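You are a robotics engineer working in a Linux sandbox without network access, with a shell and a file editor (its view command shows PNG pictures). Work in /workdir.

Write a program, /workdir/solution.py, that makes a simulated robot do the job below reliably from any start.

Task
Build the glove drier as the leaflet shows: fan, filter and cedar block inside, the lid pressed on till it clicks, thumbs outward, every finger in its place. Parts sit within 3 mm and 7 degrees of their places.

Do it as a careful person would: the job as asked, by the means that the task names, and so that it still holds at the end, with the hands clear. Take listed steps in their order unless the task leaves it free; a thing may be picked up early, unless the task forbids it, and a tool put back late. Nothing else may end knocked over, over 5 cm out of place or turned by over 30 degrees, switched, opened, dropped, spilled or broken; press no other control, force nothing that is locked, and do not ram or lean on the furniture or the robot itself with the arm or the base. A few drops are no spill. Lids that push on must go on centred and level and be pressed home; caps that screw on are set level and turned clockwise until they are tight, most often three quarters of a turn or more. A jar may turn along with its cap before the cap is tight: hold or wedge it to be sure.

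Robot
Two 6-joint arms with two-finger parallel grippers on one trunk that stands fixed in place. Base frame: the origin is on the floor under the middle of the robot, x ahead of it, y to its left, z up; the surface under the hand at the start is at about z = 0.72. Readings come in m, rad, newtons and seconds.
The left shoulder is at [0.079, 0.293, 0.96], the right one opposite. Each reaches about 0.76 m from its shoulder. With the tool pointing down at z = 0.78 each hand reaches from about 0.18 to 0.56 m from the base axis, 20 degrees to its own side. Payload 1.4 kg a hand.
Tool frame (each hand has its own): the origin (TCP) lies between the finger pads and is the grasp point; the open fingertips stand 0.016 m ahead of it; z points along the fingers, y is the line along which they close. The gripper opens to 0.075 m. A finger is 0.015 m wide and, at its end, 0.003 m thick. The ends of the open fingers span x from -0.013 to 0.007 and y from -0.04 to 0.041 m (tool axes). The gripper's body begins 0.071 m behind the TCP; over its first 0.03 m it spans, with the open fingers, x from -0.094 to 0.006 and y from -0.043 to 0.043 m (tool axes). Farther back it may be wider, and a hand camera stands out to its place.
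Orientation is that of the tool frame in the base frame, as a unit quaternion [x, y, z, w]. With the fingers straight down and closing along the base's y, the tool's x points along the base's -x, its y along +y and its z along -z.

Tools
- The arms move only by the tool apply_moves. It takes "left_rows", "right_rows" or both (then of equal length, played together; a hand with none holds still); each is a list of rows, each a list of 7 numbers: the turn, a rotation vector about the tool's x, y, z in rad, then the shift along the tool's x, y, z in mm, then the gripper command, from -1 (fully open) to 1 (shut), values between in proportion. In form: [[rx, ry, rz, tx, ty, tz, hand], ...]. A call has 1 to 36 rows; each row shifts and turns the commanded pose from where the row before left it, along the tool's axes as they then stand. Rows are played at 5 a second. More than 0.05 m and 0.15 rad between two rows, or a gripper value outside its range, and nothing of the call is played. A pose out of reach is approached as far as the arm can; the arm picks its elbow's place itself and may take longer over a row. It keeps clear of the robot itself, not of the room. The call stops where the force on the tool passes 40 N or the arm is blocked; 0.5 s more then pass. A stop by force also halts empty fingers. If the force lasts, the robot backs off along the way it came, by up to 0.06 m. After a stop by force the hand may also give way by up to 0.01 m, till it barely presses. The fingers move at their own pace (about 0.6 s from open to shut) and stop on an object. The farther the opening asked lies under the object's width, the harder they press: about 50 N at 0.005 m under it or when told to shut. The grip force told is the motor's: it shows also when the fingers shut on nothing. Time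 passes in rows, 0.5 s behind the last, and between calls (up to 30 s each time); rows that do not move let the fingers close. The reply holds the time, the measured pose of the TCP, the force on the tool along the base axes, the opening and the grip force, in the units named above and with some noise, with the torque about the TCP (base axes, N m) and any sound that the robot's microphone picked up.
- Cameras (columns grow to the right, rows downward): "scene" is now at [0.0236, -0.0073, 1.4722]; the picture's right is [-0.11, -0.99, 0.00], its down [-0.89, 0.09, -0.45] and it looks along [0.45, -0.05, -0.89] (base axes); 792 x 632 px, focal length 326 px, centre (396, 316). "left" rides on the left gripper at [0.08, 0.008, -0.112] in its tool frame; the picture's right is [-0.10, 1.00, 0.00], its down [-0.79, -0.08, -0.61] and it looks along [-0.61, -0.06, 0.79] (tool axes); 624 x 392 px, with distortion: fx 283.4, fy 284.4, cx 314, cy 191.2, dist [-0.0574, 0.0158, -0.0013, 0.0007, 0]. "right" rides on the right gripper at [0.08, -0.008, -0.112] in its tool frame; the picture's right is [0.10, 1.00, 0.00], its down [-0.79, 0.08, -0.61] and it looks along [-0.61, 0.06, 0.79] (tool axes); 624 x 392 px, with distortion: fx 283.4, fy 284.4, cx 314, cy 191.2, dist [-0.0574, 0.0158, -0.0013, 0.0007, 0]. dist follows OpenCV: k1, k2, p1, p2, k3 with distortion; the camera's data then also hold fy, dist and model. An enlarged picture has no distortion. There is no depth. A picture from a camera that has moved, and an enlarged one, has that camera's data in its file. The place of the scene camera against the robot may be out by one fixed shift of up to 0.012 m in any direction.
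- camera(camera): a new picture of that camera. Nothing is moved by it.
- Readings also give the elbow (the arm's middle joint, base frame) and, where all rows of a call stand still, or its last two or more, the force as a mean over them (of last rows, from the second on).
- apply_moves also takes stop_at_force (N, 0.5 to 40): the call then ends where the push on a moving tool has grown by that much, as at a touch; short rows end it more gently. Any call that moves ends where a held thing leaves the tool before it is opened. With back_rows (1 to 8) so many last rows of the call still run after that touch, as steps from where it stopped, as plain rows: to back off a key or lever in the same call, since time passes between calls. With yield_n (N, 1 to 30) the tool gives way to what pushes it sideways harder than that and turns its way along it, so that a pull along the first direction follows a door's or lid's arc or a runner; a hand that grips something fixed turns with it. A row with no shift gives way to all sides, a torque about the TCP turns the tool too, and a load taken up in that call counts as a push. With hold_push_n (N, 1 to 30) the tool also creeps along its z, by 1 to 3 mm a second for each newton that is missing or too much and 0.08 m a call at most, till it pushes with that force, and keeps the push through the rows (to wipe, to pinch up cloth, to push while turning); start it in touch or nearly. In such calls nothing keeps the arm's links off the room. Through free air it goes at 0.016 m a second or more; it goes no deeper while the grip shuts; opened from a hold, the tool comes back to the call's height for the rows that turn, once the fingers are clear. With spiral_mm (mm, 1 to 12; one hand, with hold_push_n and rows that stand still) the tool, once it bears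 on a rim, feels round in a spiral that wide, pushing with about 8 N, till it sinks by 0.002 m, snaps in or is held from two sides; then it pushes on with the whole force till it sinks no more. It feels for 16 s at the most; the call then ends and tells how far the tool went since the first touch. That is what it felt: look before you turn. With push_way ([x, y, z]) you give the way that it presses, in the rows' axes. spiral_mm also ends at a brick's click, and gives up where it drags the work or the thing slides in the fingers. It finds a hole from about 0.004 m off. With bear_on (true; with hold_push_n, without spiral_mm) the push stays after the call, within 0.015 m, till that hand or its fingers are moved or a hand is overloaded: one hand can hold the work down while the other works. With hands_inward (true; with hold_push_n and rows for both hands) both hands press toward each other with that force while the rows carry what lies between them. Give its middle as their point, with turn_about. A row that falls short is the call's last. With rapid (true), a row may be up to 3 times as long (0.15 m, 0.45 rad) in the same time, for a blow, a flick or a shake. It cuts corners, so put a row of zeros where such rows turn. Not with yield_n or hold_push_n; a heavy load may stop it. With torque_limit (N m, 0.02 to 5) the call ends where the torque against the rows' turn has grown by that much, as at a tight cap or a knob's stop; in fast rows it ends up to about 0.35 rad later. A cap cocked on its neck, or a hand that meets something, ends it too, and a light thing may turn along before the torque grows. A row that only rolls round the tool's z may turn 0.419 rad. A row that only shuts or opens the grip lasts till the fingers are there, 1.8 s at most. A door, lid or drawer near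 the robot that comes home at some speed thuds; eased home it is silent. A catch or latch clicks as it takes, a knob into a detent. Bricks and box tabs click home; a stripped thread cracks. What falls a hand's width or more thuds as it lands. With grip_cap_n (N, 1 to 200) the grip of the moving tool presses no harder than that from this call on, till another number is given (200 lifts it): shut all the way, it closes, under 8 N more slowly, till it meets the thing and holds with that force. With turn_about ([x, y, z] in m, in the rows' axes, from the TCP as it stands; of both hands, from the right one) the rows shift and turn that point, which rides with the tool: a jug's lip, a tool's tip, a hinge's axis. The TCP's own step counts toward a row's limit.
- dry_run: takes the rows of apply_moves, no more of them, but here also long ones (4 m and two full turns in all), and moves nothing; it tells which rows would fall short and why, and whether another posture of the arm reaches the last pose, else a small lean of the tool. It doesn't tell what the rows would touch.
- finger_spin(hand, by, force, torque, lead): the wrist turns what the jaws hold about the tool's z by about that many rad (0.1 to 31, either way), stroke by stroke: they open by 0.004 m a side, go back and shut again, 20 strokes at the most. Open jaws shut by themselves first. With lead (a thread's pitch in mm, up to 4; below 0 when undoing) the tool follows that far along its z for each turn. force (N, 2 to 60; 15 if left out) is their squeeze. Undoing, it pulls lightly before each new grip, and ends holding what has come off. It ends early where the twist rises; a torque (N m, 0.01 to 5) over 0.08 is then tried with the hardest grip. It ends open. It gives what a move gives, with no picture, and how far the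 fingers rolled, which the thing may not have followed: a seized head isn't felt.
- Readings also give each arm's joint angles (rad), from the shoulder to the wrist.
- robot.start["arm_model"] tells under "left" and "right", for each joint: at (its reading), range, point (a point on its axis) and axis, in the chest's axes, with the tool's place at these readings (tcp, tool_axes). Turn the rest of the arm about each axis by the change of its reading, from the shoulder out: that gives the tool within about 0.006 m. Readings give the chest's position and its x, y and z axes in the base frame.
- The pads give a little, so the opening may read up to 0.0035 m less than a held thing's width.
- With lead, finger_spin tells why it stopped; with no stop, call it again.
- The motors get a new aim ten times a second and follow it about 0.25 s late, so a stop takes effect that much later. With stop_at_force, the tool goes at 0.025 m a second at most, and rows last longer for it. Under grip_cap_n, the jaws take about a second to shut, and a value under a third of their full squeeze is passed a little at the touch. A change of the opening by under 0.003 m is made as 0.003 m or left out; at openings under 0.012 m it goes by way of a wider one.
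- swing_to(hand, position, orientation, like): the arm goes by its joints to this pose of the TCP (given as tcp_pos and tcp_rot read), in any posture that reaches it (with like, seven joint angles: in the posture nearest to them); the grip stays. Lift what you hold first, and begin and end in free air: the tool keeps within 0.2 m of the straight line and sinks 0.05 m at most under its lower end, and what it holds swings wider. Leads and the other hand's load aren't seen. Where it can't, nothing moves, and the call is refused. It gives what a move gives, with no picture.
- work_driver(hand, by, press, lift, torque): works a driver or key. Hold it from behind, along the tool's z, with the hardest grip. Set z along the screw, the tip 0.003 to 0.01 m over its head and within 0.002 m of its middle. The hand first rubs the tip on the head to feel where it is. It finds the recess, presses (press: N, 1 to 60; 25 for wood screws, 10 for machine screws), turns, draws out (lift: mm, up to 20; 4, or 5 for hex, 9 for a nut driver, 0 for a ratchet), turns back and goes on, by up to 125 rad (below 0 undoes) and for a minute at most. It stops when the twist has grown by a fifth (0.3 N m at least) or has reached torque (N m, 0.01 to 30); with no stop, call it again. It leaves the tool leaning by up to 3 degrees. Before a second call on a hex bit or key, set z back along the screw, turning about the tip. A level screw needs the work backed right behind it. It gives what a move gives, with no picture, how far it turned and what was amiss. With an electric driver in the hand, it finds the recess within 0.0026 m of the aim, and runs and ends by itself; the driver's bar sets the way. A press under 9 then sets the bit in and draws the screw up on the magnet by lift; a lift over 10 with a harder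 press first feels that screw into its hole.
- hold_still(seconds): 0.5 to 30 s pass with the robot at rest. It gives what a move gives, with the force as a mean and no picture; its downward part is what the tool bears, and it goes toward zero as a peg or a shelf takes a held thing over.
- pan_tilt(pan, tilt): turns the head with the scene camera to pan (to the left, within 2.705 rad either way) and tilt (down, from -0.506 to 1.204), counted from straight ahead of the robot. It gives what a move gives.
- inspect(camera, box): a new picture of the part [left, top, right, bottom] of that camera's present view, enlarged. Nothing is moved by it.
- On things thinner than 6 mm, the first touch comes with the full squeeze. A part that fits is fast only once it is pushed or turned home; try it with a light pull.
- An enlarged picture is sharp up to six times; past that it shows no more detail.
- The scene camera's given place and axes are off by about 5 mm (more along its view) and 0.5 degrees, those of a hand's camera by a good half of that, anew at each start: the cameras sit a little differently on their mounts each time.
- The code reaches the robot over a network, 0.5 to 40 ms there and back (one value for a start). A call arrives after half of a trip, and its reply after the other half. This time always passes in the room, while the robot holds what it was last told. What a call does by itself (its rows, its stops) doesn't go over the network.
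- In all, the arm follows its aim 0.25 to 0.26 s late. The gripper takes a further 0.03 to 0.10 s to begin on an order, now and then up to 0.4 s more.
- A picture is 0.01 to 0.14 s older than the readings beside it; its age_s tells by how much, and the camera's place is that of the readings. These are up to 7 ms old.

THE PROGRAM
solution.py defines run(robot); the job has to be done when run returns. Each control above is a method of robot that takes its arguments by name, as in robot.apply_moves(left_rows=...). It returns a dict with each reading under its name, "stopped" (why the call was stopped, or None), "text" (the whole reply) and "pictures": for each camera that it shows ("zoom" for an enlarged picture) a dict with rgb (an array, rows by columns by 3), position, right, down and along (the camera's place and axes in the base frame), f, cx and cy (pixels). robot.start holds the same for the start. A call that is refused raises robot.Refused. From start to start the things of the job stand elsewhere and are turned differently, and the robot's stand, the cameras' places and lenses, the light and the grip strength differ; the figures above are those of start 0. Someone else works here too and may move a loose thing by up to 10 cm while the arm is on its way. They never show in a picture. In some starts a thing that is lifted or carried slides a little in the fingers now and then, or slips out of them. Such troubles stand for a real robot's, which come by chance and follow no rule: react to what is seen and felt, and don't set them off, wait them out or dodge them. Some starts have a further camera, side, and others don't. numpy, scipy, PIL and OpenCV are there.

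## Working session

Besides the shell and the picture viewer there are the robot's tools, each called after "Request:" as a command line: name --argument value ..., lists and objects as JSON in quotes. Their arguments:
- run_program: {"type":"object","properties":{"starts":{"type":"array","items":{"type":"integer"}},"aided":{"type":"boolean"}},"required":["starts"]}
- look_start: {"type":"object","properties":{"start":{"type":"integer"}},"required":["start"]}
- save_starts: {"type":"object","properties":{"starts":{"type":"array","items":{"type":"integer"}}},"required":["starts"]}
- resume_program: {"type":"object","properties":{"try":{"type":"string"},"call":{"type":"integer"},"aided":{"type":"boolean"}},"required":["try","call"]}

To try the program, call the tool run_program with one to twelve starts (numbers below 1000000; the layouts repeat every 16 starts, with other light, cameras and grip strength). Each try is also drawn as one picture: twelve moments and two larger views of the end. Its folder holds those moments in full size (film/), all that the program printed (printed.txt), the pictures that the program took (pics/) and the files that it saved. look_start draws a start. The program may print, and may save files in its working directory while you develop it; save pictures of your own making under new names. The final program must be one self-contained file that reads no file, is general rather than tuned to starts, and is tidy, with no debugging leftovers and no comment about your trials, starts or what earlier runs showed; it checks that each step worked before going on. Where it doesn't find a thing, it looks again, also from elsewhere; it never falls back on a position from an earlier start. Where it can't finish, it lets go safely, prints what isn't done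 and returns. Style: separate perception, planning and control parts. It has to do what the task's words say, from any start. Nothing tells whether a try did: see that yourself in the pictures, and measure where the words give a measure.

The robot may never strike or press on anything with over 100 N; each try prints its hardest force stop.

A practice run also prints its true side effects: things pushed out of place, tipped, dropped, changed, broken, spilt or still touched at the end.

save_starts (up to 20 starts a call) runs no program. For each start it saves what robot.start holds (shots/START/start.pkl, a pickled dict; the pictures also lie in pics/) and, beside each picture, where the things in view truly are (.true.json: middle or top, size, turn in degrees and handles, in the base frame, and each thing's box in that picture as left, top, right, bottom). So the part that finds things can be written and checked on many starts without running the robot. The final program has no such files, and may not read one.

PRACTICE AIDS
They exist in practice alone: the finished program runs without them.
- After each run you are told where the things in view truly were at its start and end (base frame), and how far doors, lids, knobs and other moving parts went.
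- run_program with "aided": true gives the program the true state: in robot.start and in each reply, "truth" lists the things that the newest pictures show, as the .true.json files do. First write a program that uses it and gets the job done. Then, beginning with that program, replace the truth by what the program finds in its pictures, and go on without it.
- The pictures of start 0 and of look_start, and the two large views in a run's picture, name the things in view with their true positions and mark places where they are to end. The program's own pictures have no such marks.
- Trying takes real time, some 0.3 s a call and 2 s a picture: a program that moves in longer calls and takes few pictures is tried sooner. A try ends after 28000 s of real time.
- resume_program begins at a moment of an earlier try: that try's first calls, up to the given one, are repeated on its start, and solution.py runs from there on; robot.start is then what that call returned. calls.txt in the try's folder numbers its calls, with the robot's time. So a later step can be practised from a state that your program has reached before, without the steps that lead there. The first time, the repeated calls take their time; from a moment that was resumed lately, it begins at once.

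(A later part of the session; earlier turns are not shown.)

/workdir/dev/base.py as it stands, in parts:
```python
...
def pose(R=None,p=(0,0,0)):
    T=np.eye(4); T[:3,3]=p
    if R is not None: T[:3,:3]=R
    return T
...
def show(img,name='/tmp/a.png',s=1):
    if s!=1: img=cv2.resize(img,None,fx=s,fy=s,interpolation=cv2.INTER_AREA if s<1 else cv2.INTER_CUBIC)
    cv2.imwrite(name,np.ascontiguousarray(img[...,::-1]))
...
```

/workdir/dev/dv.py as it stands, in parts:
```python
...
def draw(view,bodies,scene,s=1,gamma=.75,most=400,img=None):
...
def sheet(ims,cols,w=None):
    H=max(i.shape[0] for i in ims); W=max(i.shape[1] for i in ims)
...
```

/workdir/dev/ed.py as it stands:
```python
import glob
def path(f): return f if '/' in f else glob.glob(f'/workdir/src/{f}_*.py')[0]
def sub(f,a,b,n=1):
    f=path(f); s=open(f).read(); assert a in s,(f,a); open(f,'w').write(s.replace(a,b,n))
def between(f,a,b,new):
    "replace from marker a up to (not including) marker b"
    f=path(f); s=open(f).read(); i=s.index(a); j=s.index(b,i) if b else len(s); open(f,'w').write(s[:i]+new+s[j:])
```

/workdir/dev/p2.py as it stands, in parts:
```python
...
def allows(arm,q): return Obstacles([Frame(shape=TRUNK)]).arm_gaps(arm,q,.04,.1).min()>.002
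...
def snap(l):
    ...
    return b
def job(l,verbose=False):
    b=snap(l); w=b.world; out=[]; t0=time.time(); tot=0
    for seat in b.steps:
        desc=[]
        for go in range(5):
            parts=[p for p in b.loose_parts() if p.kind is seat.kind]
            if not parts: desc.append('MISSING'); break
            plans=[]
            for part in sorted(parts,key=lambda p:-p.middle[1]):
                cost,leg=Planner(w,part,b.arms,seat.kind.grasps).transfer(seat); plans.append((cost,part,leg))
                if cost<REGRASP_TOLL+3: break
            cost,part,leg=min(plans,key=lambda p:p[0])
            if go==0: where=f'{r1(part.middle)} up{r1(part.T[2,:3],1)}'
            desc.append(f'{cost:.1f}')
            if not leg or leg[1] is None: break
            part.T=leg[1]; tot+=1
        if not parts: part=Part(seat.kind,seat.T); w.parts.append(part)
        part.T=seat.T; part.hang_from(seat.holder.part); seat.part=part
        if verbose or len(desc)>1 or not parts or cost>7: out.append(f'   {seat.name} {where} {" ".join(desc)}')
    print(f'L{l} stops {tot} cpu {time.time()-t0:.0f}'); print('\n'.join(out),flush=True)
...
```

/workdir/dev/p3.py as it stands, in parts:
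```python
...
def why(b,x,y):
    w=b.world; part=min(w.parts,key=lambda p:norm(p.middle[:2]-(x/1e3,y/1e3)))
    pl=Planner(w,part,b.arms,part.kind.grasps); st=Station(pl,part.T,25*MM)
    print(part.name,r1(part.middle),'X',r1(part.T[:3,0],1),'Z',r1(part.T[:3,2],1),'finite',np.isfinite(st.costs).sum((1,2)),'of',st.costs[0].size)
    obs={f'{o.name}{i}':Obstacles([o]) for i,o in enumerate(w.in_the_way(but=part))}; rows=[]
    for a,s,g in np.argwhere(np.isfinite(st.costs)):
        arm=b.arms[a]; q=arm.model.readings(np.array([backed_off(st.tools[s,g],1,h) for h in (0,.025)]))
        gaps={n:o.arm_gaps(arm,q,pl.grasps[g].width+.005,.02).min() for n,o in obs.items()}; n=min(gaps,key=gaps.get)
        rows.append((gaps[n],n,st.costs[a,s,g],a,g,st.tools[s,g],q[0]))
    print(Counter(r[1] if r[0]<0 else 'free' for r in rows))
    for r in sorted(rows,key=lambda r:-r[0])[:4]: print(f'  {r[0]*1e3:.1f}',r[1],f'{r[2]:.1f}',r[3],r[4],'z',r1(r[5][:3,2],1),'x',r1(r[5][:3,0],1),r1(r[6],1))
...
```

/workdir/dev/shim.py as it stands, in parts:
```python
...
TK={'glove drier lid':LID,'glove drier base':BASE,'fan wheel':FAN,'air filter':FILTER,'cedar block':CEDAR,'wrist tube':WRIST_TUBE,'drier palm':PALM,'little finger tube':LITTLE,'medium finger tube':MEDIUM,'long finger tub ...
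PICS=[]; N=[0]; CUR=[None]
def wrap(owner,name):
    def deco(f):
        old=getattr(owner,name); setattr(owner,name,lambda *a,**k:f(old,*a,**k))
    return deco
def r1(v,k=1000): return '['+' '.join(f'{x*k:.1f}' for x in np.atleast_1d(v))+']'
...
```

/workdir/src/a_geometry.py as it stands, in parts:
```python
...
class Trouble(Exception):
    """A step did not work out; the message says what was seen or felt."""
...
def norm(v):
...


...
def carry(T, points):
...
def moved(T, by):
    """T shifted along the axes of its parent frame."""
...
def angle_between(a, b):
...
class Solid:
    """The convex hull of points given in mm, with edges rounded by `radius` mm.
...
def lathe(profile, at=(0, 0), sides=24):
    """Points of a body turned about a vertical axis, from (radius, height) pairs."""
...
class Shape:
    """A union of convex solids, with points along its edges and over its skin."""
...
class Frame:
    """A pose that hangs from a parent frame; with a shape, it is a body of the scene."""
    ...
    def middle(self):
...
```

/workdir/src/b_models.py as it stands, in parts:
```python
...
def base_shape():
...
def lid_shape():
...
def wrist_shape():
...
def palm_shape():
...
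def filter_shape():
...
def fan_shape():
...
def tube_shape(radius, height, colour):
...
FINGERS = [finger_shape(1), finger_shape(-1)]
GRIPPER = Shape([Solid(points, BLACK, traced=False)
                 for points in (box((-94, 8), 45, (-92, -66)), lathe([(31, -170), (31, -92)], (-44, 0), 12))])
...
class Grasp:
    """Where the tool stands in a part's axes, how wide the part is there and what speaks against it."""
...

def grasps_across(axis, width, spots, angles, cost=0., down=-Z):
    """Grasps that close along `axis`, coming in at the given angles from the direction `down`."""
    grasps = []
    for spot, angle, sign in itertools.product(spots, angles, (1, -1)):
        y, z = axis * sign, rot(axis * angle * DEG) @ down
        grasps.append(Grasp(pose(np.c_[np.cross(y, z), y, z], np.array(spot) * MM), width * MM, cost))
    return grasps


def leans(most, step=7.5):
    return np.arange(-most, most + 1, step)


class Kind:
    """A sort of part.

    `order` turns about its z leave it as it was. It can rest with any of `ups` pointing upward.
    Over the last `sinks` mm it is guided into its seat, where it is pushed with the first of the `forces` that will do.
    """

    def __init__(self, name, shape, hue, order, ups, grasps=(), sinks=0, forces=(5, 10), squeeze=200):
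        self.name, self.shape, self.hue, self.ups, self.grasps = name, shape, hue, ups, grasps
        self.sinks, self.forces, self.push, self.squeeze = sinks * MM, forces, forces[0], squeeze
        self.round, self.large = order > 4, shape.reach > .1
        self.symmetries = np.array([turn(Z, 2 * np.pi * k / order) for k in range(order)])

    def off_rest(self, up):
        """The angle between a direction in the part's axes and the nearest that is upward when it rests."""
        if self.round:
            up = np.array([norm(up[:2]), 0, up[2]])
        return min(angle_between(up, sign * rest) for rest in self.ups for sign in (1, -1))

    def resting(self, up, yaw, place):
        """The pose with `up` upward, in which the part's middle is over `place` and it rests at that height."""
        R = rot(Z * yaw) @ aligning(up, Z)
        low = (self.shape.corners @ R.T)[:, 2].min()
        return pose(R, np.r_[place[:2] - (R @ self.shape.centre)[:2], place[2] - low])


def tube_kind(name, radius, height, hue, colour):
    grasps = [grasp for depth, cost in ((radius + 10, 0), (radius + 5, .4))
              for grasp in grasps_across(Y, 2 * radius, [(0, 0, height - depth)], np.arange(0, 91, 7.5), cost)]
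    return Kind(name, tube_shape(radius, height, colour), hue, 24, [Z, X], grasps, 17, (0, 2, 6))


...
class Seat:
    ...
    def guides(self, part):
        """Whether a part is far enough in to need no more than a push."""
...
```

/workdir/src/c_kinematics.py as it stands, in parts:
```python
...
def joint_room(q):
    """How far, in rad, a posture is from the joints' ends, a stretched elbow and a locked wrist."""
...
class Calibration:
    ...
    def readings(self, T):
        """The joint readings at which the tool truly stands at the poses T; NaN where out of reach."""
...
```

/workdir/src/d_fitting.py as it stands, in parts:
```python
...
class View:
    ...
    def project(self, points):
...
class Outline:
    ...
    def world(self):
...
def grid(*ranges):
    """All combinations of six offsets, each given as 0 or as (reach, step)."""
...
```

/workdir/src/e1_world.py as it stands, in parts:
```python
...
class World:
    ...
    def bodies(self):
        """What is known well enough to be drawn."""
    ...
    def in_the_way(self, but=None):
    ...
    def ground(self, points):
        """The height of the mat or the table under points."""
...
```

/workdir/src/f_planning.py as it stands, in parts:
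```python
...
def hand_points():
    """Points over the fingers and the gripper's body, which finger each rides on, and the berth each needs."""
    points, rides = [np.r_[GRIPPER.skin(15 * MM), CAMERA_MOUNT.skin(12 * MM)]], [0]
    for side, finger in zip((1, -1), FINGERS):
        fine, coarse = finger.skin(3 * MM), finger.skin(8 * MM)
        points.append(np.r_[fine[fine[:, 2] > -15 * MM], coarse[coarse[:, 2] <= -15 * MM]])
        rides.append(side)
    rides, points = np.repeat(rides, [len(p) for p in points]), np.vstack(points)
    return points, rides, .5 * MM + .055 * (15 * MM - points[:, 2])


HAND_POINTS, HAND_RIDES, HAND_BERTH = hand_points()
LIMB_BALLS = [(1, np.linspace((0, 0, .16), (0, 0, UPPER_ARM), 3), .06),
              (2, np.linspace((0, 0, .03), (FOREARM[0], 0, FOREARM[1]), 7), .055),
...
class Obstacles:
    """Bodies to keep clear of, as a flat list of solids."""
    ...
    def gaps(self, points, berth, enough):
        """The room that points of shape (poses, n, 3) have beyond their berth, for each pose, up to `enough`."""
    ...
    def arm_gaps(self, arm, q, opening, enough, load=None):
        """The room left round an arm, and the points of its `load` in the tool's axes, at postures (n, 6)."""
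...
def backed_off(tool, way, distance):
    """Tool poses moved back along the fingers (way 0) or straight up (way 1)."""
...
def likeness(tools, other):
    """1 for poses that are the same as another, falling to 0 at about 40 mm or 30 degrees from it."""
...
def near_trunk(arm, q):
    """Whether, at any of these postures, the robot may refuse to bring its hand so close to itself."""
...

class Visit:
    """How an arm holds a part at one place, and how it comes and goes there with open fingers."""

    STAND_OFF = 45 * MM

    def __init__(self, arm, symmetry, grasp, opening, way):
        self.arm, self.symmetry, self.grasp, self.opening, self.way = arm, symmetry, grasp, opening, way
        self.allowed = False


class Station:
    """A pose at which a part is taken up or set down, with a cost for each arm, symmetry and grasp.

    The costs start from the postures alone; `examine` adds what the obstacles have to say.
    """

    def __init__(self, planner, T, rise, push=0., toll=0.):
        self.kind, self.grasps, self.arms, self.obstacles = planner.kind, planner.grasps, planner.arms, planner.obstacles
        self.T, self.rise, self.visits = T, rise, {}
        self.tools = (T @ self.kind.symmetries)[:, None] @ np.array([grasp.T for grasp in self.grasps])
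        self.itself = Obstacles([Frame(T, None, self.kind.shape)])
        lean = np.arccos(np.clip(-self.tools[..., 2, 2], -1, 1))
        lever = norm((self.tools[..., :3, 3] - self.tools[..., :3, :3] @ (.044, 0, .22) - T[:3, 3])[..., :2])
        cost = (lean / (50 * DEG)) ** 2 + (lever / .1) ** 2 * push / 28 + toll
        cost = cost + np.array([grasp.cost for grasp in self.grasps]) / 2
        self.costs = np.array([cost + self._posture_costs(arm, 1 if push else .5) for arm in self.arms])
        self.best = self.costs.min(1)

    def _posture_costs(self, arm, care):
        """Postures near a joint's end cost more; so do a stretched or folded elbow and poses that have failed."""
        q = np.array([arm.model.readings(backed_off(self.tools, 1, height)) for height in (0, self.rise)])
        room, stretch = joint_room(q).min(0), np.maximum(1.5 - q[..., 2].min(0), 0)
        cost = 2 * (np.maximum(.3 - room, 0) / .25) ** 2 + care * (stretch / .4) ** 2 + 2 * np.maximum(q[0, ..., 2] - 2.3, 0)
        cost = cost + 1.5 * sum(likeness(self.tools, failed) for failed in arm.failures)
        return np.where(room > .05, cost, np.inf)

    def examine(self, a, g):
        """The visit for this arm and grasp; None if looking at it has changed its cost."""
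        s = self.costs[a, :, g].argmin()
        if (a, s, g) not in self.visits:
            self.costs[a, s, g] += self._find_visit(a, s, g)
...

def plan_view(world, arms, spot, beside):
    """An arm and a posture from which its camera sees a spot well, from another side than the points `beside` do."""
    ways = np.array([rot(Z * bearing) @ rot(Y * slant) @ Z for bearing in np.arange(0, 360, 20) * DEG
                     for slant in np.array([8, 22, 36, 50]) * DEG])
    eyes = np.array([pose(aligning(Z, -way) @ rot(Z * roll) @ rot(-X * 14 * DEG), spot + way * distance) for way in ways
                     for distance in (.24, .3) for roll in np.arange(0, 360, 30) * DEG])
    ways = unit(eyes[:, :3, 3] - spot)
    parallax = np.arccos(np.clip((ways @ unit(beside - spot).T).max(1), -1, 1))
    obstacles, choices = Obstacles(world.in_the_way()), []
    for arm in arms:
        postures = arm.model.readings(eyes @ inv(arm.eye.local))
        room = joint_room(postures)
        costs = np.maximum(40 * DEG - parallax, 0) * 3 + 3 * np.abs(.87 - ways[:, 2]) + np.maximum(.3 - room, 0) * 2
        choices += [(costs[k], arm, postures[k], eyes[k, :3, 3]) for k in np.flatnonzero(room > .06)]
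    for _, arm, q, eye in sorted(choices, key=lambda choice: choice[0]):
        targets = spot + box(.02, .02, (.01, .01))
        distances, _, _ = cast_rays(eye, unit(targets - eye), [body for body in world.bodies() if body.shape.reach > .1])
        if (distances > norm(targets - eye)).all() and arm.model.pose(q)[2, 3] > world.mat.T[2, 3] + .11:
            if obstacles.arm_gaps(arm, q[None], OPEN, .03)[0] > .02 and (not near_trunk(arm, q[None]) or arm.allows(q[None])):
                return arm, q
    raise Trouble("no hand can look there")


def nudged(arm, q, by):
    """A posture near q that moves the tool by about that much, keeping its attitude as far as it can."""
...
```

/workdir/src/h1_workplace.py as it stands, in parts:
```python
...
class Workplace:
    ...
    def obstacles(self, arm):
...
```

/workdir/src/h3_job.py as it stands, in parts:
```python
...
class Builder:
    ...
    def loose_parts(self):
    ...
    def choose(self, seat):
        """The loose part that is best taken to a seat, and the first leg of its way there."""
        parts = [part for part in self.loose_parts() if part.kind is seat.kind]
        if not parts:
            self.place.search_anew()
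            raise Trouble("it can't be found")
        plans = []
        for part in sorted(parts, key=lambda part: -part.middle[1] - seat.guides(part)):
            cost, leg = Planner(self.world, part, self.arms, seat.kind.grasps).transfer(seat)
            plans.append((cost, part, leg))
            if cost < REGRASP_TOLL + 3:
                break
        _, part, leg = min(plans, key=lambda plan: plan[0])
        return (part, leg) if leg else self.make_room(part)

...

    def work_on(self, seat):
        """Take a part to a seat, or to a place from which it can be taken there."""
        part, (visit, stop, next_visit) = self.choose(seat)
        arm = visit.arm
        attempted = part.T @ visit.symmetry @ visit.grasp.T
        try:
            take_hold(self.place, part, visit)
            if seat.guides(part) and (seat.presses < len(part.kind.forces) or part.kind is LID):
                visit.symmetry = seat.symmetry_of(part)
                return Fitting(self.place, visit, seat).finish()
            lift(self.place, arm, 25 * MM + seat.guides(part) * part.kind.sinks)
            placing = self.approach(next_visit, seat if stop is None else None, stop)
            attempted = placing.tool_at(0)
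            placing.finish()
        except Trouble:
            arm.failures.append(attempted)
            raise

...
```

View /tmp/a.jpg

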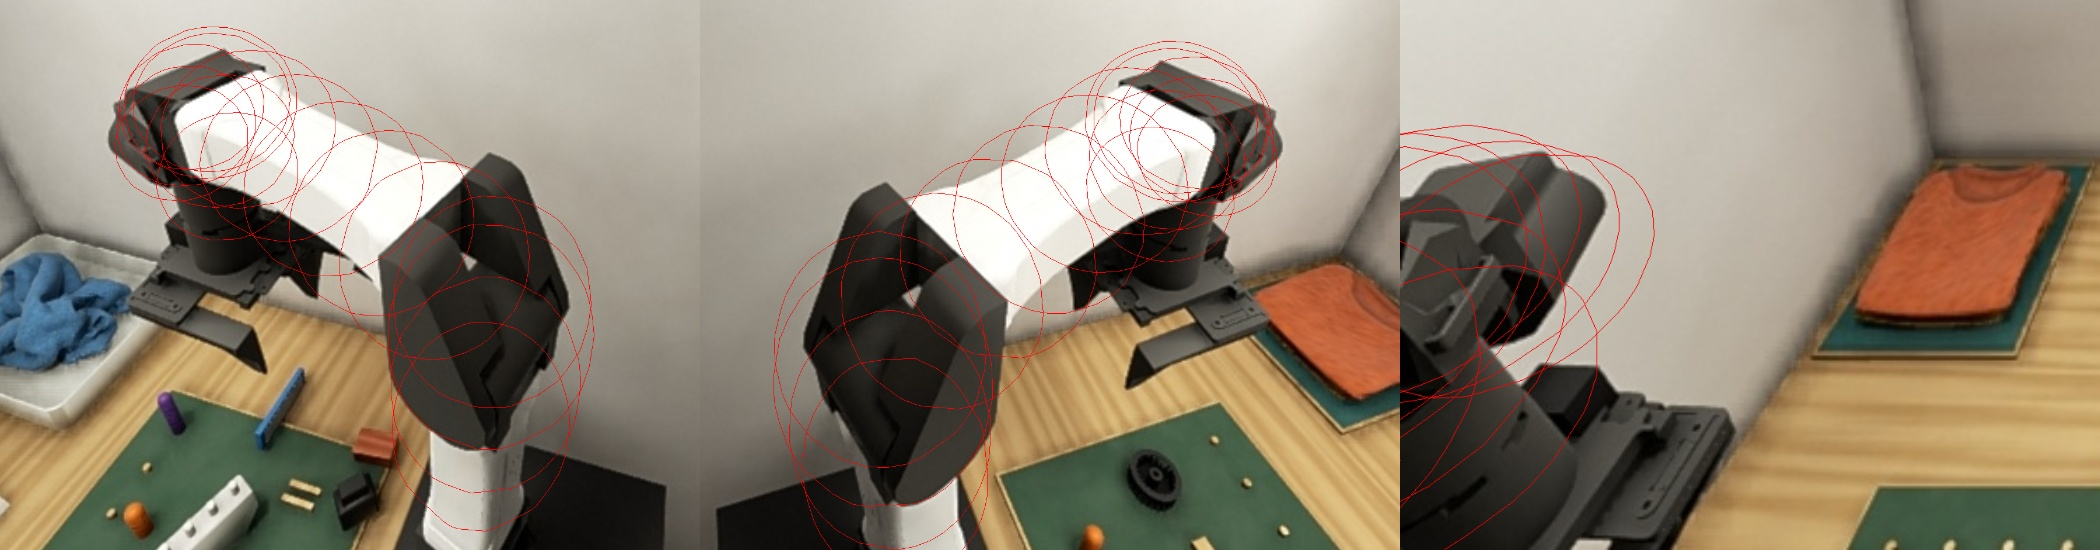

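```bash
cd /workdir; python - <<'E'
import sys; sys.path.insert(0,'dev')
from ed import *
between('b','GRIPPER = Shape','CAMERA_MOUNT','''GRIPPER = Shape([Solid(points, BLACK, traced=False) for points in (
    box((-94, 8), 45, (-92, -66)), lathe([(31, -170), (31, -92)], (-44, 0), 12), box((-96, -70), 20, (-122, -92)))])
''')
between('b','def grasps_across','def leans','''FINGERTIP = box((-5.7, 6.5), 0, (15.4, 15.4))


def grasps_across(axis, width, spots, angles, cost=0., down=-Z, bite=None):
    """Grasps that close along `axis` on the spots, coming in at the given angles from the direction `down`.

    With `bite`, the fingers take hold by their very tips, which go only so far past the spot in that direction.
    """
    grasps = []
    for spot, angle, sign in itertools.product(spots, angles, (1, -1)):
        y, z = axis * sign, rot(axis * angle * DEG) @ down
        R, tcp = np.c_[np.cross(y, z), y, z], np.array(spot, float)
        if bite is not None:
            tcp -= z * 10
            tcp += down * (bite - ((tcp - spot + FINGERTIP @ R.T) @ down).max())
        grasps.append(Grasp(pose(R, tcp * MM), width * MM, cost))
    return grasps


''')
sub('b','''    `order` turns about its z leave it as it was. It can rest with any of `ups` pointing upward.
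''','''    `order` turns about its z leave it as it was. It can rest with any of `ups` pointing upward.
    Its `makeshifts` are further grasps for when it is lying down or hard to get at.
''')
sub('b','grasps=(), sinks=0, forces=(5, 10), squeeze=200):','grasps=(), makeshifts=(), sinks=0, forces=(5, 10), squeeze=200):')
sub('b','''self.name, self.shape, self.hue, self.ups, self.grasps = name, shape, hue, ups, grasps
''','''self.name, self.shape, self.hue, self.ups = name, shape, hue, ups
        self.grasps, self.makeshifts = grasps, makeshifts
''')
between('b','    return Kind(name, tube_shape','THUMB = ','''    lying = grasps_across(Y, 2 * radius, [(0, 0, height - radius - 9)], leans(60), .5, -X, radius - 2)
    lying += grasps_across(Y, 2 * radius, [(0, 0, height / 2), (0, 0, 12)], leans(60, 15), 1.5, -X, radius - 2)
    return Kind(name, tube_shape(radius, height, colour), hue, 24, [Z, X], grasps, lying, 17, (0, 2, 6))


BASE = Kind("base", base_shape(), "white", 1, [Z])
CEDAR = Kind("cedar block", Shape([Solid(box(15, 25, (0, 24)), (180, 88, 55), 1.2)]), "rust", 2, [Z, X, Y],
             grasps_across(X, 30, [(0, 0, 20)], leans(67.5)) + grasps_across(Y, 50, [(0, 0, 25.5)], leans(67.5), .3),
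             grasps_across(X, 30, [(0, y, 24) for y in (-16, 0, 16)], leans(60, 5), 2, bite=10)
             + grasps_across(Y, 50, [(x, 0, 24) for x in (-8, 0, 8)], leans(60, 5), 2, bite=9)
             + [grasp for axis, width, up, top in ((Y, 50, X, 15), (Z, 24, X, 15), (X, 30, Y, 25), (Z, 24, Y, 25))
                for grasp in grasps_across(axis, width, [12 * Z + top * up], leans(45, 15), 2, -up, 14)],
             8)
FILTER = Kind("filter", filter_shape(), "blue", 2, [Z, Y, X],
              grasps_across(Y, 8, [(0, 0, 26)], leans(60)),
              grasps_across(Y, 8, [(22, 0, 30), (40, 0, 30)], leans(60), 4, bite=14)
              + grasps_across(Y, 8, [(50, 0, 15)], leans(45, 15), 4, -X, 20)
              + grasps_across(Z, 30, [(x, 0, 15) for x in (-30, 0, 30)], leans(52.5), 2, -Y, 2.8),
              38)
FAN = Kind("fan", fan_shape(), "black", 24, [Z, X],
           grasps_across(Y, 56, [(0, 0, 20)], np.arange(0, 68, 7.5)),
           grasps_across(Y, 56, [(0, 0, 24)], np.arange(0, 61, 5), 1.5, bite=10)
           + grasps_across(Y, 56, [(0, 0, 12)], leans(30, 15), 2, -X, 7)
           + grasps_across(Z, 24, [(28, 0, 12)], leans(45, 15), 2, -X, 14),
           22, squeeze=25)
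LID = Kind("lid", lid_shape(), "white", 2, [Z],
           [grasp for k in range(12) for grasp in grasps_across(rot(Z * k * 15 * DEG) @ Y, 28, [(0, 0, 22.5)], leans(30))],
           (), 6, (30,))
WRIST_TUBE = Kind("wrist tube", wrist_shape(), "black", 2, [Z, X, Y],
                  grasps_across(X, 30, [(0, 0, 32)], leans(67.5)) + grasps_across(Y, 44, [(0, 0, 32)], leans(67.5), .1),
                  grasps_across(X, 18, [(0, 0, 58)], leans(60), 2, bite=13)
                  + grasps_across(Y, 30, [(0, 0, 58)], leans(60), 2, bite=13)
                  + grasps_across(Y, 44, [(0, 0, 26)], leans(60, 15), 1, -X, 7)
                  + grasps_across(X, 30, [(0, 0, 26)], leans(60, 15), 1, -Y, 5),
                  18, (8, 16, 27))
PALM = Kind("palm", palm_shape(), "white", 1, [Z, X, -X],
            grasps_across(X, 28, [(0, 0, 53)], leans(67.5)),
            grasps_across(X, 28, [(0, -30, 61), (0, 30, 61)], leans(60), 3, bite=20)
            + grasps_across(Y, 32.8, [(0, 0, 78)], leans(45), 2, bite=13)
            + [grasp for up in (X, -X)
               for grasp in grasps_across(Y, 32.8, [(0, 0, 71)], leans(60), 2, -up, 8)
               + grasps_across(Z, 61, [30.5 * Z + 14 * up], leans(45), 3, -up, 8.5)],
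            18, (8, 16, 27))
''')
between('f','class Visit:','def plan_view','''class Visit:
    """How an arm holds a part at one place, and how it comes and goes there with open fingers.

    The `blockers` are loose parts that have to be taken out of its way first.
    """

    STAND_OFF = 45 * MM

    def __init__(self, arm, symmetry, grasp, opening, way, blockers=()):
        self.arm, self.symmetry, self.grasp, self.opening, self.way = arm, symmetry, grasp, opening, way
        self.blockers, self.allowed = blockers, False


class Station:
    """A pose at which a part is taken up or set down, with a cost for each arm, symmetry and grasp.

    The costs start from the postures alone; `examine` adds what the obstacles have to say.
    """

    def __init__(self, planner, T, rise, push=0., toll=0.):
        self.kind, self.grasps, self.arms, self.obstacles = planner.kind, planner.grasps, planner.arms, planner.obstacles
        self.T, self.rise, self.visits, self.movable = T, rise, {}, planner.movable
        self.tools = (T @ self.kind.symmetries)[:, None] @ np.array([grasp.T for grasp in self.grasps])
        self.itself = Obstacles([Frame(T, None, self.kind.shape)])
        lean = np.arccos(np.clip(-self.tools[..., 2, 2], -1, 1))
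        lever = norm((self.tools[..., :3, 3] - self.tools[..., :3, :3] @ (.044, 0, .22) - T[:3, 3])[..., :2])
        cost = (lean / (50 * DEG)) ** 2 + (lever / .1) ** 2 * push / 28 + toll
        cost = cost + np.array([grasp.cost for grasp in self.grasps]) / 2
        hand = self.tools @ HAND_EXTREMES.T + self.tools[..., 1:2] * np.outer(planner.widths / 2, EXTREME_RIDES)[:, None]
        hand = hand[..., :3, :].swapaxes(-1, -2)
        clear = (hand[..., 2] > planner.world.ground(hand)).all(-1)
        self.costs = np.full((len(self.arms), *cost.shape), np.inf)
        for costs, arm in zip(self.costs, self.arms):
            costs[clear] = cost[clear] + self._posture_costs(arm, self.tools[clear], 1 if push else .5)
        self.best = self.costs.min(1)

    def _posture_costs(self, arm, tools, care):
        """Postures near a joint's end cost more; so do a stretched or folded elbow and poses that have failed."""
        q = np.array([arm.model.readings(backed_off(tools, 1, height)) for height in (0, self.rise)])
        room, stretch = joint_room(q).min(0), np.maximum(1.5 - q[..., 2].min(0), 0)
        cost = 2 * (np.maximum(.3 - room, 0) / .25) ** 2 + care * (stretch / .4) ** 2 + 2 * np.maximum(q[0, ..., 2] - 2.3, 0)
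        cost = cost + 1.5 * sum(likeness(tools, failed) for failed in arm.failures)
        return np.where(room > .05, cost, np.inf)

    def examine(self, a, g):
        """The visit for this arm and grasp; None if looking at it has changed its cost."""
        s = self.costs[a, :, g].argmin()
        if (a, s, g) not in self.visits:
            self.costs[a, s, g] += self._find_visit(a, s, g)
        elif self._allowed(self.visits[a, s, g], self.tools[s, g]):
            return self.visits[a, s, g]
        else:
            self.costs[a, s, g] = np.inf
            self.costs[a] += .5 * likeness(self.tools, self.tools[s, g])
        self.best[a] = self.costs[a].min(0)
        return None

    def best_visit(self, most=np.inf):
        """The cheapest visit that stands examination, if that costs less than `most`."""
        while self.best.min() < most:
            visit = self.examine(*np.unravel_index(self.best.argmin(), self.best.shape))
            if visit:
                return visit
        return None

    def _find_visit(self, a, s, g):
        """Choose the way in and the opening of the fingers; gives the cost of the room and the view that they leave."""
        arm, grasp, tool = self.arms[a], self.grasps[g], self.tools[s, g]
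        ample, least = 6 * MM, np.inf
        lifted = arm.model.readings(np.array([backed_off(tool, 1, self.rise * k) for k in (0, .5, 1)]))
        spare = self.obstacles.arm_gaps(arm, lifted, grasp.width, ample).min()
        for way, play in itertools.product((0, 1), (9 * MM, 5 * MM, 2.5 * MM)) if spare > 0 else ():
            handicap, opening = .15 * way + (9 * MM - play) * 60, min(grasp.width + 2 * play, OPEN)
            if handicap >= least:
                continue
            q = arm.model.readings(np.array([backed_off(tool, way, Visit.STAND_OFF * k) for k in (0, .2, .45, .7, 1)]))
            if joint_room(q).min() > .03 and self.itself.arm_gaps(arm, q, opening, ample).min() > -1 * MM:
                gap = min(spare, self.obstacles.arm_gaps(arm, q, opening, ample).min())
                blockers = [part for part, bulk in self.movable.items()
                            if gap > 0 and bulk.arm_gaps(arm, np.r_[q, lifted], opening, ample).min() < MM]
                cost = handicap + 2 * (1 - gap / ample) ** 2 + 2 * REGRASP_TOLL * len(blockers)
                cost += self._blindness(arm, backed_off(tool, way, 28 * MM)) if gap > 0 else np.inf
                if cost < least:
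                    least, self.visits[a, s, g] = cost, Visit(arm, self.kind.symmetries[s], grasp, opening, way, blockers)
        return least

    def _blindness(self, arm, tool):
        """A cost for other things hiding the part from the hand's camera, and for that looking too flat or too steeply."""
        eye, shape = tool @ arm.eye.local, self.kind.shape
        targets = carry(self.T, shape.centre + box(1, 1, 1) * (shape.high - shape.low) * .35)
        rays = np.linspace(eye[:3, 3], targets, 30, axis=1)[:, 2:-2]
        hidden = (self.obstacles.gaps(rays, 0., MM) < 0).mean()
        slant, askance = angle_between(eye[:3, 2], -Z) / DEG, np.arccos(abs(eye[:3, 2] @ self.T[:3, 2])) / DEG
        return 5 * hidden ** 3 + (max(slant - 50, 0) / 25) ** 2 + (max(32 - askance, 0) / 30) ** 2 * self.kind.round

    def _allowed(self, visit, tool):
        """Ask the robot, once, whether it will come this close to its own body."""
        if not visit.allowed:
            arm, poses = visit.arm, [tool, backed_off(tool, visit.way, visit.STAND_OFF), backed_off(tool, 1, self.rise)]
            visit.allowed = all(arm.allows(nudged(arm, q, -6 * MM * X)[None])
                                for q in arm.model.readings(np.array(poses)) if near_trunk(arm, q[None]))
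        return visit.allowed


REGRASP_TOLL = 3.


def cheapest_chain(best, stopovers):
    """The cost and the links (station, hold, station) of the best way from station 0 to station 1.

    `best` has the cost of each hold, that is of each arm with each grasp, at each station.
    """
    holding, sources, routes = best[0], np.zeros(best.shape[1], int), []
    history = []
    for _ in range(stopovers + 1):
        arrival = holding + best
        history.append((sources, arrival.argmin(1)))
        routes.append(arrival[1].min())
        departure = arrival.min(1)[:, None] + REGRASP_TOLL + best
        departure[:2] = np.inf
        holding, sources = departure.min(0), departure.argmin(0)
    links, station = [], 1
    for sources, holds in history[np.argmin(routes)::-1]:
        links.insert(0, (sources[holds[station]], holds[station], station))
        station = links[0][0]
    return min(routes), links


def cheapest_route(start, goal, between=(), most=np.inf):
    """The cost and the first leg (visit at the start, next station, visit there) of the best way to the goal."""
    stations = [start, goal, *between]
    best = np.array([station.best.ravel() for station in stations])
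    while True:
        cost, links = cheapest_chain(best, 3 if between else 0)
        if cost >= most:
            return np.inf, None
        visits = []
        for *ends, hold in ((i, j, hold) for i, hold, j in links):
            for n in ends:
                visits.append(stations[n].examine(*np.unravel_index(hold, start.best.shape)))
                best[n] = stations[n].best.ravel()
        if all(visits):
            return cost, (visits[0], stations[links[0][2]], visits[1])


def free_spots(world, part, count=5, shun=()):
    """Places on the mat, well apart and away from the parts to `shun`, with the most room round them."""
    spots = carry(world.mat.T, grid((.16, .02), (.38, .02), 0, 0, 0, 0)[:, :3] + (-.06, 0, 0))
    spots = spots[np.abs(carry(inv(world.mat.T), spots)[:, 0] + .06) < .17 - part.shape.reach]
    spots = spots[spots[:, 0] > .28]
    things = [body for body in world.in_the_way(but=part) if body not in (world.mat, world.table)]
    room = Obstacles(things).gaps(spots[:, None] + np.outer([8, 50, 150], Z) * MM, 0., .12)
    fittings = np.vstack([s.corners for s in world.mat.shape.solids[2:]])
    room = np.minimum(room, norm(spots[:, None] - carry(world.mat.T, fittings)).min(1) + 15 * MM)
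    room -= np.abs(spots[:, 0] - .33) * .1
    for other in shun:
        room[norm(spots - other.middle) < .17] = 0
    chosen = []
    while len(chosen) < count and room.max() > min(part.shape.reach, 24 * MM):
        chosen.append(spots[room.argmax()])
        room[norm(spots - chosen[-1]) < .09] = 0
    return chosen


class Planner:
    """Ways to move one part with some arms and grasps, counting on the `movable` parts being taken out of the way.

    A leg is (the visit that takes it up, the pose on the mat where it is set down or None for its seat, the visit there).
    """

    def __init__(self, world, part, arms, grasps, movable=()):
        self.world, self.part, self.kind, self.arms, self.grasps = world, part, part.kind, arms, grasps
        self.widths, self.movable = np.array([grasp.width for grasp in grasps]), {other: Obstacles([other]) for other in movable}
        self.obstacles = Obstacles([body for body in world.in_the_way(but=part) if body not in movable])

    def start(self):
        return Station(self, self.part.T, 25 * MM)

    def _stopovers(self, shun=()):
        """Poses on the mat at which the part may be set down to be taken up another way."""
        kind, stations = self.kind, []
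        for spot, up in itertools.product(free_spots(self.world, self.part, shun=shun), kind.ups):
            upright = up[2] == 1
            for yaw in np.arange(0, 2 * np.pi / (len(kind.symmetries) if upright else 1), 30 * DEG):
                T = kind.resting(up, yaw, spot)
                skin = carry(moved(T, 3 * MM * Z), kind.shape.skin(5 * MM))
                if self.obstacles.gaps(skin[None], np.minimum(8 * MM, skin[:, 2] - spot[2] - MM), MM)[0] > 0:
                    stations.append(Station(self, T, 20 * MM, toll=0 if upright else 1))
        return stations

    def _goal(self, seat):
        return Station(self, seat.T, self.kind.sinks + 15 * MM, self.kind.push)

    def transfer(self, seat):
        """The cost of getting the part into a seat, and the first leg of that."""
        start, goal = self.start(), self._goal(seat)
        cost, leg = cheapest_route(start, goal, most=REGRASP_TOLL + 3)
        if not leg and start.best_visit() and goal.best_visit():
            cost, leg = cheapest_route(start, goal, self._stopovers())
        return cost, leg and (leg[0], None if leg[1] is goal else leg[1].T, leg[2])

    def aside(self, blocked):
        """The best leg to a free place on the mat, away from the `blocked` parts."""
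        start, cost, leg = self.start(), np.inf, None
        stations = self._stopovers(blocked) if start.best_visit() else []
        for station in sorted(stations, key=lambda station: (station.best + start.best).min()):
            cost, leg = min((cost, leg), cheapest_route(start, station, most=cost), key=lambda route: route[0])
        return leg and (leg[0], leg[1].T, leg[2])

    def release(self, seat=None):
        """The rest of a leg for a part that is held: into the seat if that can be, else onto the mat."""
        visit = seat and self._goal(seat).best_visit(6)
        if visit:
            return None, visit
        stations = [station for station in self._stopovers() if station.best_visit(20)]
        if not stations:
            raise Trouble(f"there is nowhere to put the {self.part.name} as it is held")
        station = min(stations, key=lambda station: station.best.min())
        return station.T, station.best_visit()


''')
sub('f','''LIMB_BALLS = [''','''EXTREMES = [(HAND_POINTS @ way).argmax() for way in box((-1, 1), (-.3, .3), (.2, 3))]
HAND_EXTREMES, EXTREME_RIDES = np.c_[HAND_POINTS[EXTREMES], np.ones(len(EXTREMES))], HAND_RIDES[EXTREMES]
LIMB_BALLS = [''')
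between('h3','        plans = []\n','    def work_on','''        parts.sort(key=lambda part: -part.middle[1] - seat.guides(part))
        cost, chosen, leg = np.inf, None, None
        for grasps, part in itertools.product((seat.kind.grasps, seat.kind.all_grasps), parts):
            if cost > (REGRASP_TOLL + 3 if grasps is seat.kind.grasps else 3 * REGRASP_TOLL):
                its_cost, its_leg = Planner(self.world, part, self.arms, grasps).transfer(seat)
                if its_cost < cost:
                    cost, chosen, leg = its_cost, part, its_leg
        return (chosen, leg) if leg else self.make_room(parts[:1])

    def make_room(self, blocked):
        """A part that stands in the way of the last of the `blocked` ones, and a leg that takes it aside."""
        part = blocked[-1]
        movable = [other for other in self.loose_parts() if other not in blocked and not other.kind.large
                   and norm(other.middle - part.middle) < .25]
        visit = Planner(self.world, part, self.arms, part.kind.all_grasps, movable).start().best_visit()
        if not visit or not visit.blockers or len(blocked) > 3:
            raise Trouble(f"no hand can get at the {part.name}")
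        for other in visit.blockers:
            leg = Planner(self.world, other, self.arms, other.kind.all_grasps).aside(blocked)
            if leg:
                return other, leg
        return self.make_room(blocked + visit.blockers[:1])

''')
sub('b','self.grasps, self.makeshifts = grasps, makeshifts','self.grasps, self.all_grasps = grasps, [*grasps, *makeshifts]')
between('dev/p2.py',"            plans=[]\n","        if not parts: part=","""            if go==0: where=' / '.join(f'{r1(p.middle)} up{r1(p.T[2,:3],1)}' for p in parts[:2])
            COST.clear()
            try: part,leg=CHOOSE(b,seat)
            except Trouble as t: desc.append(str(t)); part=parts[0]; break
            g=leg[0].grasp; desc.append(f'{min(COST):.1f}'+('' if part.kind is seat.kind else ' '+part.name)+f' {leg[0].arm.name[0]}{g.width*1e3:.0f}'+'*'*(g not in part.kind.grasps)+('' if leg[1] is None else '>'+'XYZ'[np.abs(leg[1][2,:3]).argmax()]))
            if leg[1] is None: break
            part.T=leg[1]; tot+=1
""")
sub('dev/p2.py',"for go in range(5)","for go in range(8)")
sub('dev/p2.py',"or cost>7:","or min(COST)>7 or '*' in desc[0]:")
sub('dev/p2.py',"def job(","""COST=[]; CHOOSE=ORIG[Builder,'choose']
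@wrap(Planner,'transfer')
def _(old,*a): r=old(*a); COST.append(r[0]); return r
def job(""")
sub('dev/p2.py','{" ".join(desc)}','{" | ".join(desc)}')
sub('dev/shim.py',"old=getattr(owner,name);","old=getattr(owner,name); ORIG.setdefault((owner,name),old);")
sub('dev/shim.py',"PICS=[];","ORIG={}; PICS=[];")
sub('dev/p3.py','part.kind.grasps','part.kind.all_grasps')
E
cp runs/028_start44/ck_0.pkl snaps/12.pkl
cat > dev/pall.sh <<'E'
#!/bin/bash
cd /workdir; echo "$@" | tr ' ' '\n' | xargs -P2 -I{} sh -c 'OMP_NUM_THREADS=1 timeout 500 python dev/p2.py {} > /tmp/p2_{}.txt 2>&1'; for l in "$@"; do tail -14 /tmp/p2_$l.txt | cut -c1-220; done
E
chmod +x dev/pall.sh; time dev/pall.sh 1 2 3 4
```

```text
L1 stops 2 cpu 40
   cedar block [181.4 -363.1 738.6] up[0.4 -0.1 0.9] no hand can get at the cedar block
   right wrist tube [230.5 226.9 758.0] up[-0.0 -0.0 1.0] 6.4 l44>Z | 0.1 r30
   left palm [374.7 -413.1 768.0] up[-0.0 0.0 1.0] / [245.9 330.0 768.0] up[0.0 -0.0 1.0] 4.1 l28>Z | 0.9 r28
L2 stops 3 cpu 49
   fan [212.0 258.6 741.0] up[0.0 0.0 1.0] 10.3 l56>Z | 1.8 l56
   right palm [263.9 -543.7 734.6] up[-1.0 -0.0 0.0] 17.6 r61*>X | 8.8 r33*>Z | 0.5 r28
L3 stops 3 cpu 56
   cedar block [280.5 -324.5 741.0] up[0.0 -0.0 1.0] 7.5 r30
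   filter [270.8 -456.7 729.4] up[0.1 1.0 0.1] no hand can get at the filter
   left palm [454.9 -430.5 768.0] up[-0.0 -0.0 1.0] / [406.9 517.6 734.0] up[1.0 0.0 -0.0] 4.5 r28>Z | 1.2 l28
   right palm [406.9 517.6 734.0] up[1.0 0.0 -0.0] 15.8 l61*>X | 7.8 l33*
   left index finger [503.2 -328.7 761.0] up[0.0 0.0 1.0] / [481.0 -152.5 761.0] up[0.0 0.0 1.0] 4.1 r16>Z | 1.0 l16
L4 stops 7 cpu 80
   cedar block [196.7 -238.8 741.0] up[-0.0 0.0 1.0] inf little finger r15>Z | inf wrist tube r30>Z | 11.3 r30*>Z | 3.1 r30
   fan [200.9 210.6 741.0] up[0.0 0.0 1.0] inf palm l28>Z | 11.1 r56*>Z | 0.8 r56
   right palm [395.7 -554.5 734.0] up[1.0 0.0 -0.0] 16.5 r61*>X | 8.4 r33*>Z | 0.5 r28
real	2m11.751s
user	3m47.171s
sys	0m0.510s
```

```bash
cd /workdir; python dev/p3.py 1 181 -363 3 271 -457 5 182 -262; time dev/pall.sh 5 7 9 10 11 12 13 15
```

```text
cedar block [181.4 -363.1 738.6] X [0.9 0.1 0.4] Z [-0.4 0.0 0.9] finite [ 19 133] of 864
Counter({"the robot's trunk24": 142, 'palm18': 10})
  -11.7 the robot's trunk24 1.4 1 372 z [-0.5 -0.1 -0.8] x [-0.8 -0.1 0.5] [-0.2 0.7 2.3 0.7 1.8 -0.2]
  -11.7 the robot's trunk24 1.4 1 229 z [-0.5 -0.1 -0.8] x [-0.8 -0.1 0.5] [-0.2 0.7 2.3 0.7 1.8 -0.2]
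  -16.7 the robot's trunk24 1.4 1 322 z [-0.5 -0.1 -0.8] x [-0.8 -0.1 0.5] [-0.2 0.7 2.3 0.7 1.8 -0.2]
  -16.7 the robot's trunk24 1.4 1 279 z [-0.5 -0.1 -0.8] x [-0.8 -0.1 0.5] [-0.2 0.7 2.3 0.7 1.8 -0.2]
filter [270.8 -456.7 729.4] X [-0.7 0.7 0.1] Z [0.7 0.7 0.1] finite [ 0 32] of 412
Counter({"the robot's trunk24": 16, 'wall4': 13, 'free': 3})
  2.3 table1 1.0 1 126 z [0.2 -0.1 -1.0] x [-0.7 0.7 -0.2] [-0.7 0.6 2.2 0.3 1.5 0.1]
  0.8 the robot's trunk24 1.1 1 192 z [-0.1 0.2 -1.0] x [-0.7 0.7 0.2] [-0.7 0.7 2.0 0.8 1.5 0.1]
  0.5 the robot's trunk24 2.0 1 120 z [0.4 -0.3 -0.8] x [-0.6 0.6 -0.5] [-0.7 0.4 2.6 -0.4 1.6 0.1]
  -3.3 the robot's trunk24 1.0 1 158 z [0.1 0.0 -1.0] x [-0.7 0.7 -0.0] [-0.7 0.6 2.1 0.5 1.5 0.1]
cedar block [181.7 -262.0 738.0] X [0.9 0.1 0.4] Z [-0.4 0.0 0.9] finite [ 48 131] of 864
Counter({"the robot's trunk24": 175, 'wrist tube20': 3, 'palm18': 1})
  -13.1 the robot's trunk24 1.4 1 372 z [-0.5 -0.1 -0.8] x [-0.8 -0.1 0.5] [0.3 0.7 2.2 0.8 1.6 0.1]
  -13.1 the robot's trunk24 1.4 1 229 z [-0.5 -0.1 -0.8] x [-0.8 -0.1 0.5] [0.3 0.7 2.2 0.8 1.6 0.1]
  -13.9 wrist tube20 1.6 1 374 z [-0.6 -0.1 -0.8] x [-0.8 -0.1 0.6] [0.3 0.8 2.1 0.9 1.6 0.1]
  -13.9 wrist tube20 1.6 1 227 z [-0.6 -0.1 -0.8] x [-0.8 -0.1 0.6] [0.3 0.8 2.1 0.9 1.6 0.1]
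L5 stops 0 cpu 28
   cedar block [181.7 -262.0 738.0] up[0.4 -0.1 0.9] no hand can get at the cedar block
   filter [258.1 -137.5 744.0] up[0.0 0.0 1.0] 5.8 r8*
L7 stops 1 cpu 54
   right thumb [208.6 294.7 729.0] up[1.0 -0.0 0.0] no hand can get at the thumb
   right little finger [582.9 30.8 745.0] up[0.0 0.0 1.0] 7.5 l15
   right ring finger [606.0 -7.7 737.9] up[1.0 -0.1 0.2] / [385.9 475.3 728.0] up[1.0 -0.0 0.0] 13.7 l16*>X | 5.9 r16*
   right index finger [606.0 -7.7 737.9] up[1.0 -0.1 0.2] no hand can get at the medium finger
L9 stops 4 cpu 45
   filter [229.3 -277.0 744.0] up[-0.0 -0.0 1.0] inf palm r28>Z | 8.3 r8*>Z | 0.0 r8
   fan [219.6 229.5 741.0] up[0.0 0.0 1.0] 7.2 l56>Z | 1.6 l56
   right little finger [555.3 248.8 727.4] up[1.0 -0.0 0.0] 12.8 l15*>X | 4.2 r15*
L10 stops 2 cpu 42
   filter [198.8 -355.8 744.0] up[0.0 0.0 1.0] no hand can get at the filter
   right wrist tube [193.0 279.6 758.0] up[0.0 0.0 1.0] 8.3 l18*>Z | 2.5 r30
   right palm [504.5 446.9 734.0] up[1.0 0.0 0.0] 16.8 l61*>X | 8.6 l33*
   right thumb [550.3 -372.4 728.9] up[1.0 -0.0 0.0] 4.2 r18*
   right little finger [554.1 237.5 726.7] up[1.0 -0.1 0.0] no hand can get at the little finger
L11 stops 1 cpu 47
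   right little finger [614.9 219.8 727.2] up[1.0 0.1 0.0] 14.3 l15*>X | 4.1 r15*
L12 stops 0 cpu 50
   right palm [619.8 -424.3 734.0] up[1.0 0.0 0.0] no hand can get at the palm
   right thumb [616.4 -91.5 727.9] up[1.0 -0.0 0.0] no hand can get at the thumb
L13 stops 0 cpu 30

L15 stops 3 cpu 70
   right palm [559.0 -513.1 734.0] up[1.0 0.0 0.0] 17.3 r61*>X | 7.5 r33*
   right thumb [604.6 364.8 728.9] up[1.0 -0.0 0.0] 13.4 l18*>X | 4.2 r18*
   right index finger [609.5 216.1 731.7] up[1.0 -0.1 -0.2] 13.7 l16*>X | 4.2 r16*
real	3m41.767s
user	6m10.209s
sys	0m0.899s
```

```bash
cd /workdir; python dev/p3.py 7 208 295 7 606 -8 10 199 -356 10 554 237 12 620 -424 12 616 -91 | cut -c1-170; cat > /tmp/t.py <<'E'
import sys; sys.path.insert(0,'/workdir/dev')
from p2 import *
ims=[]
for l,x,y in ((7,208,295),(7,606,-8),(10,554,237),(12,616,-91),(1,181,-363),(5,182,-262),(3,271,-457),(10,199,-356)):
    b=snap(l); w=b.world; v=b.place.overview.view; im=draw(v,w.parts,w.bodies(),gamma=1,most=40)
    c=v.project(np.array([x/1e3,y/1e3,.74])).astype(int); ims.append(cv2.resize(im[max(c[1]-130,0):c[1]+90,c[0]-140:c[0]+140],(420,330)))
show(sheet(ims,4),'/tmp/a.jpg')
E
python /tmp/t.py
```

```text
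thumb [208.6 294.7 729.0] X [0.0 -0.0 1.0] Z [-1.0 0.1 0.0] finite [22  0] of 2928
Counter({"the robot's trunk24": 17, 'wrist tube16': 4, 'mat0': 1})
  -4.2 wrist tube16 1.1 0 98 z [-0.5 0.0 -0.9] x [-0.9 0.1 0.5] [-0.1 0.8 2.1 0.8 1.6 0.0]
  -4.2 wrist tube16 1.1 0 116 z [-0.5 0.0 -0.9] x [-0.9 0.1 0.5] [-0.1 0.8 2.1 0.8 1.6 0.0]
  -4.9 the robot's trunk24 0.6 0 76 z [-0.5 0.0 -0.9] x [-0.9 0.1 0.5] [-0.1 0.8 2.2 0.8 1.6 0.0]
  -5.3 mat0 1.2 0 98 z [-0.5 0.3 -0.8] x [-0.9 -0.1 0.5] [-0.2 0.8 2.1 0.8 1.4 -0.2]
medium finger [606.0 -7.7 737.9] X [-0.2 -0.1 1.0] Z [1.0 -0.0 0.2] finite [20 25] of 2928
Counter({'base5': 16, 'things at the back23': 12, 'free': 10, 'little finger20': 6, 'table1': 1})
  9.4 table1 6.6 1 97 z [0.5 0.1 -0.9] x [-0.9 0.0 -0.5] [0.5 1.4 0.5 0.7 1.7 0.5]
  6.5 table1 2.3 1 97 z [0.5 0.3 -0.8] x [-0.9 0.1 -0.5] [0.4 1.2 0.9 0.3 1.5 0.5]
  3.1 mat0 2.7 1 115 z [0.5 0.1 -0.9] x [-0.9 0.0 -0.5] [0.5 1.3 0.8 0.5 1.8 0.5]
  2.2 base5 2.5 1 75 z [0.6 0.1 -0.8] x [-0.8 0.1 -0.6] [0.5 1.3 0.8 0.4 1.8 0.5]
filter [198.8 -355.8 744.0] X [0.2 1.0 0.0] Z [0.0 -0.0 1.0] finite [  9 127] of 412
Counter({"the robot's trunk24": 128, 'wrist tube17': 4, 'mat0': 3, 'wall4': 1})
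  -0.6 mat0 3.0 1 96 z [-0.1 -0.7 -0.7] x [-0.1 -0.7 0.7] [0.7 0.8 2.4 0.6 2.0 -0.5]
  -0.9 the robot's trunk24 3.0 1 94 z [-0.1 -0.6 -0.8] x [-0.1 -0.8 0.6] [0.7 0.6 2.5 0.5 2.0 -0.6]
  -1.4 the robot's trunk24 3.1 1 62 z [-0.1 -0.7 -0.7] x [-0.1 -0.7 0.7] [0.6 0.7 2.5 0.5 2.0 -0.6]
  -2.4 the robot's trunk24 2.9 1 92 z [-0.1 -0.5 -0.9] x [-0.1 -0.9 0.5] [0.6 0.5 2.6 0.4 1.9 -0.7]
little finger [554.1 237.5 726.7] X [-0.0 -0.1 1.0] Z [1.0 0.0 0.0] finite [16  0] of 2928
Counter({'table1': 12, 'things at the back23': 3, 'mat0': 1})
  -0.1 table1 0.8 0 79 z [0.6 0.1 -0.8] x [-0.8 0.0 -0.6] [-0.2 0.8 1.8 -0.1 1.4 -0.1]
  -0.1 table1 0.6 0 77 z [0.5 0.1 -0.9] x [-0.9 0.0 -0.5] [-0.2 0.9 1.6 0.1 1.4 -0.1]
  -0.2 table1 0.5 0 75 z [0.4 0.1 -0.9] x [-0.9 0.0 -0.4] [-0.1 1.0 1.4 0.4 1.5 -0.2]
  -0.2 table1 1.1 0 99 z [0.5 0.1 -0.9] x [-0.9 0.0 -0.5] [-0.2 0.9 1.6 0.1 1.4 -0.1]
palm [619.8 -424.3 734.0] X [-0.0 0.0 1.0] Z [1.0 -0.1 0.0] finite [0 3] of 252
Counter({'things at the back23': 2, 'free': 1})
  1.5 mat0 1.9 1 161 z [0.7 -0.0 -0.7] x [-0.7 0.0 -0.7] [-0.2 1.1 1.4 -0.1 1.5 -0.1]
  -0.1 things at the back23 1.9 1 159 z [0.6 -0.0 -0.8] x [-0.8 0.0 -0.6] [-0.2 1.1 1.2 0.2 1.5 -0.1]
  -2.5 things at the back23 2.8 1 157 z [0.5 -0.0 -0.9] x [-0.9 0.0 -0.5] [-0.2 1.2 0.8 0.5 1.5 -0.1]
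thumb [616.4 -91.5 727.9] X [-0.0 0.0 1.0] Z [1.0 -0.1 0.0] finite [1 7] of 2928
Counter({'base6': 7, 'free': 1})
  0.5 table1 2.5 1 77 z [0.5 -0.0 -0.9] x [-0.9 0.1 -0.5] [0.4 1.3 0.7 0.6 1.8 0.4]
  -0.5 base6 2.1 1 117 z [0.5 -0.0 -0.9] x [-0.9 0.1 -0.5] [0.4 1.2 0.9 0.5 1.8 0.5]
  -0.8 base6 2.6 1 99 z [0.5 -0.0 -0.9] x [-0.9 0.1 -0.5] [0.4 1.3 0.8 0.5 1.8 0.5]
  -8.6 base6 1.6 1 119 z [0.7 -0.1 -0.7] x [-0.7 0.1 -0.7] [0.5 1.1 1.4 -0.0 1.9 0.4]
```

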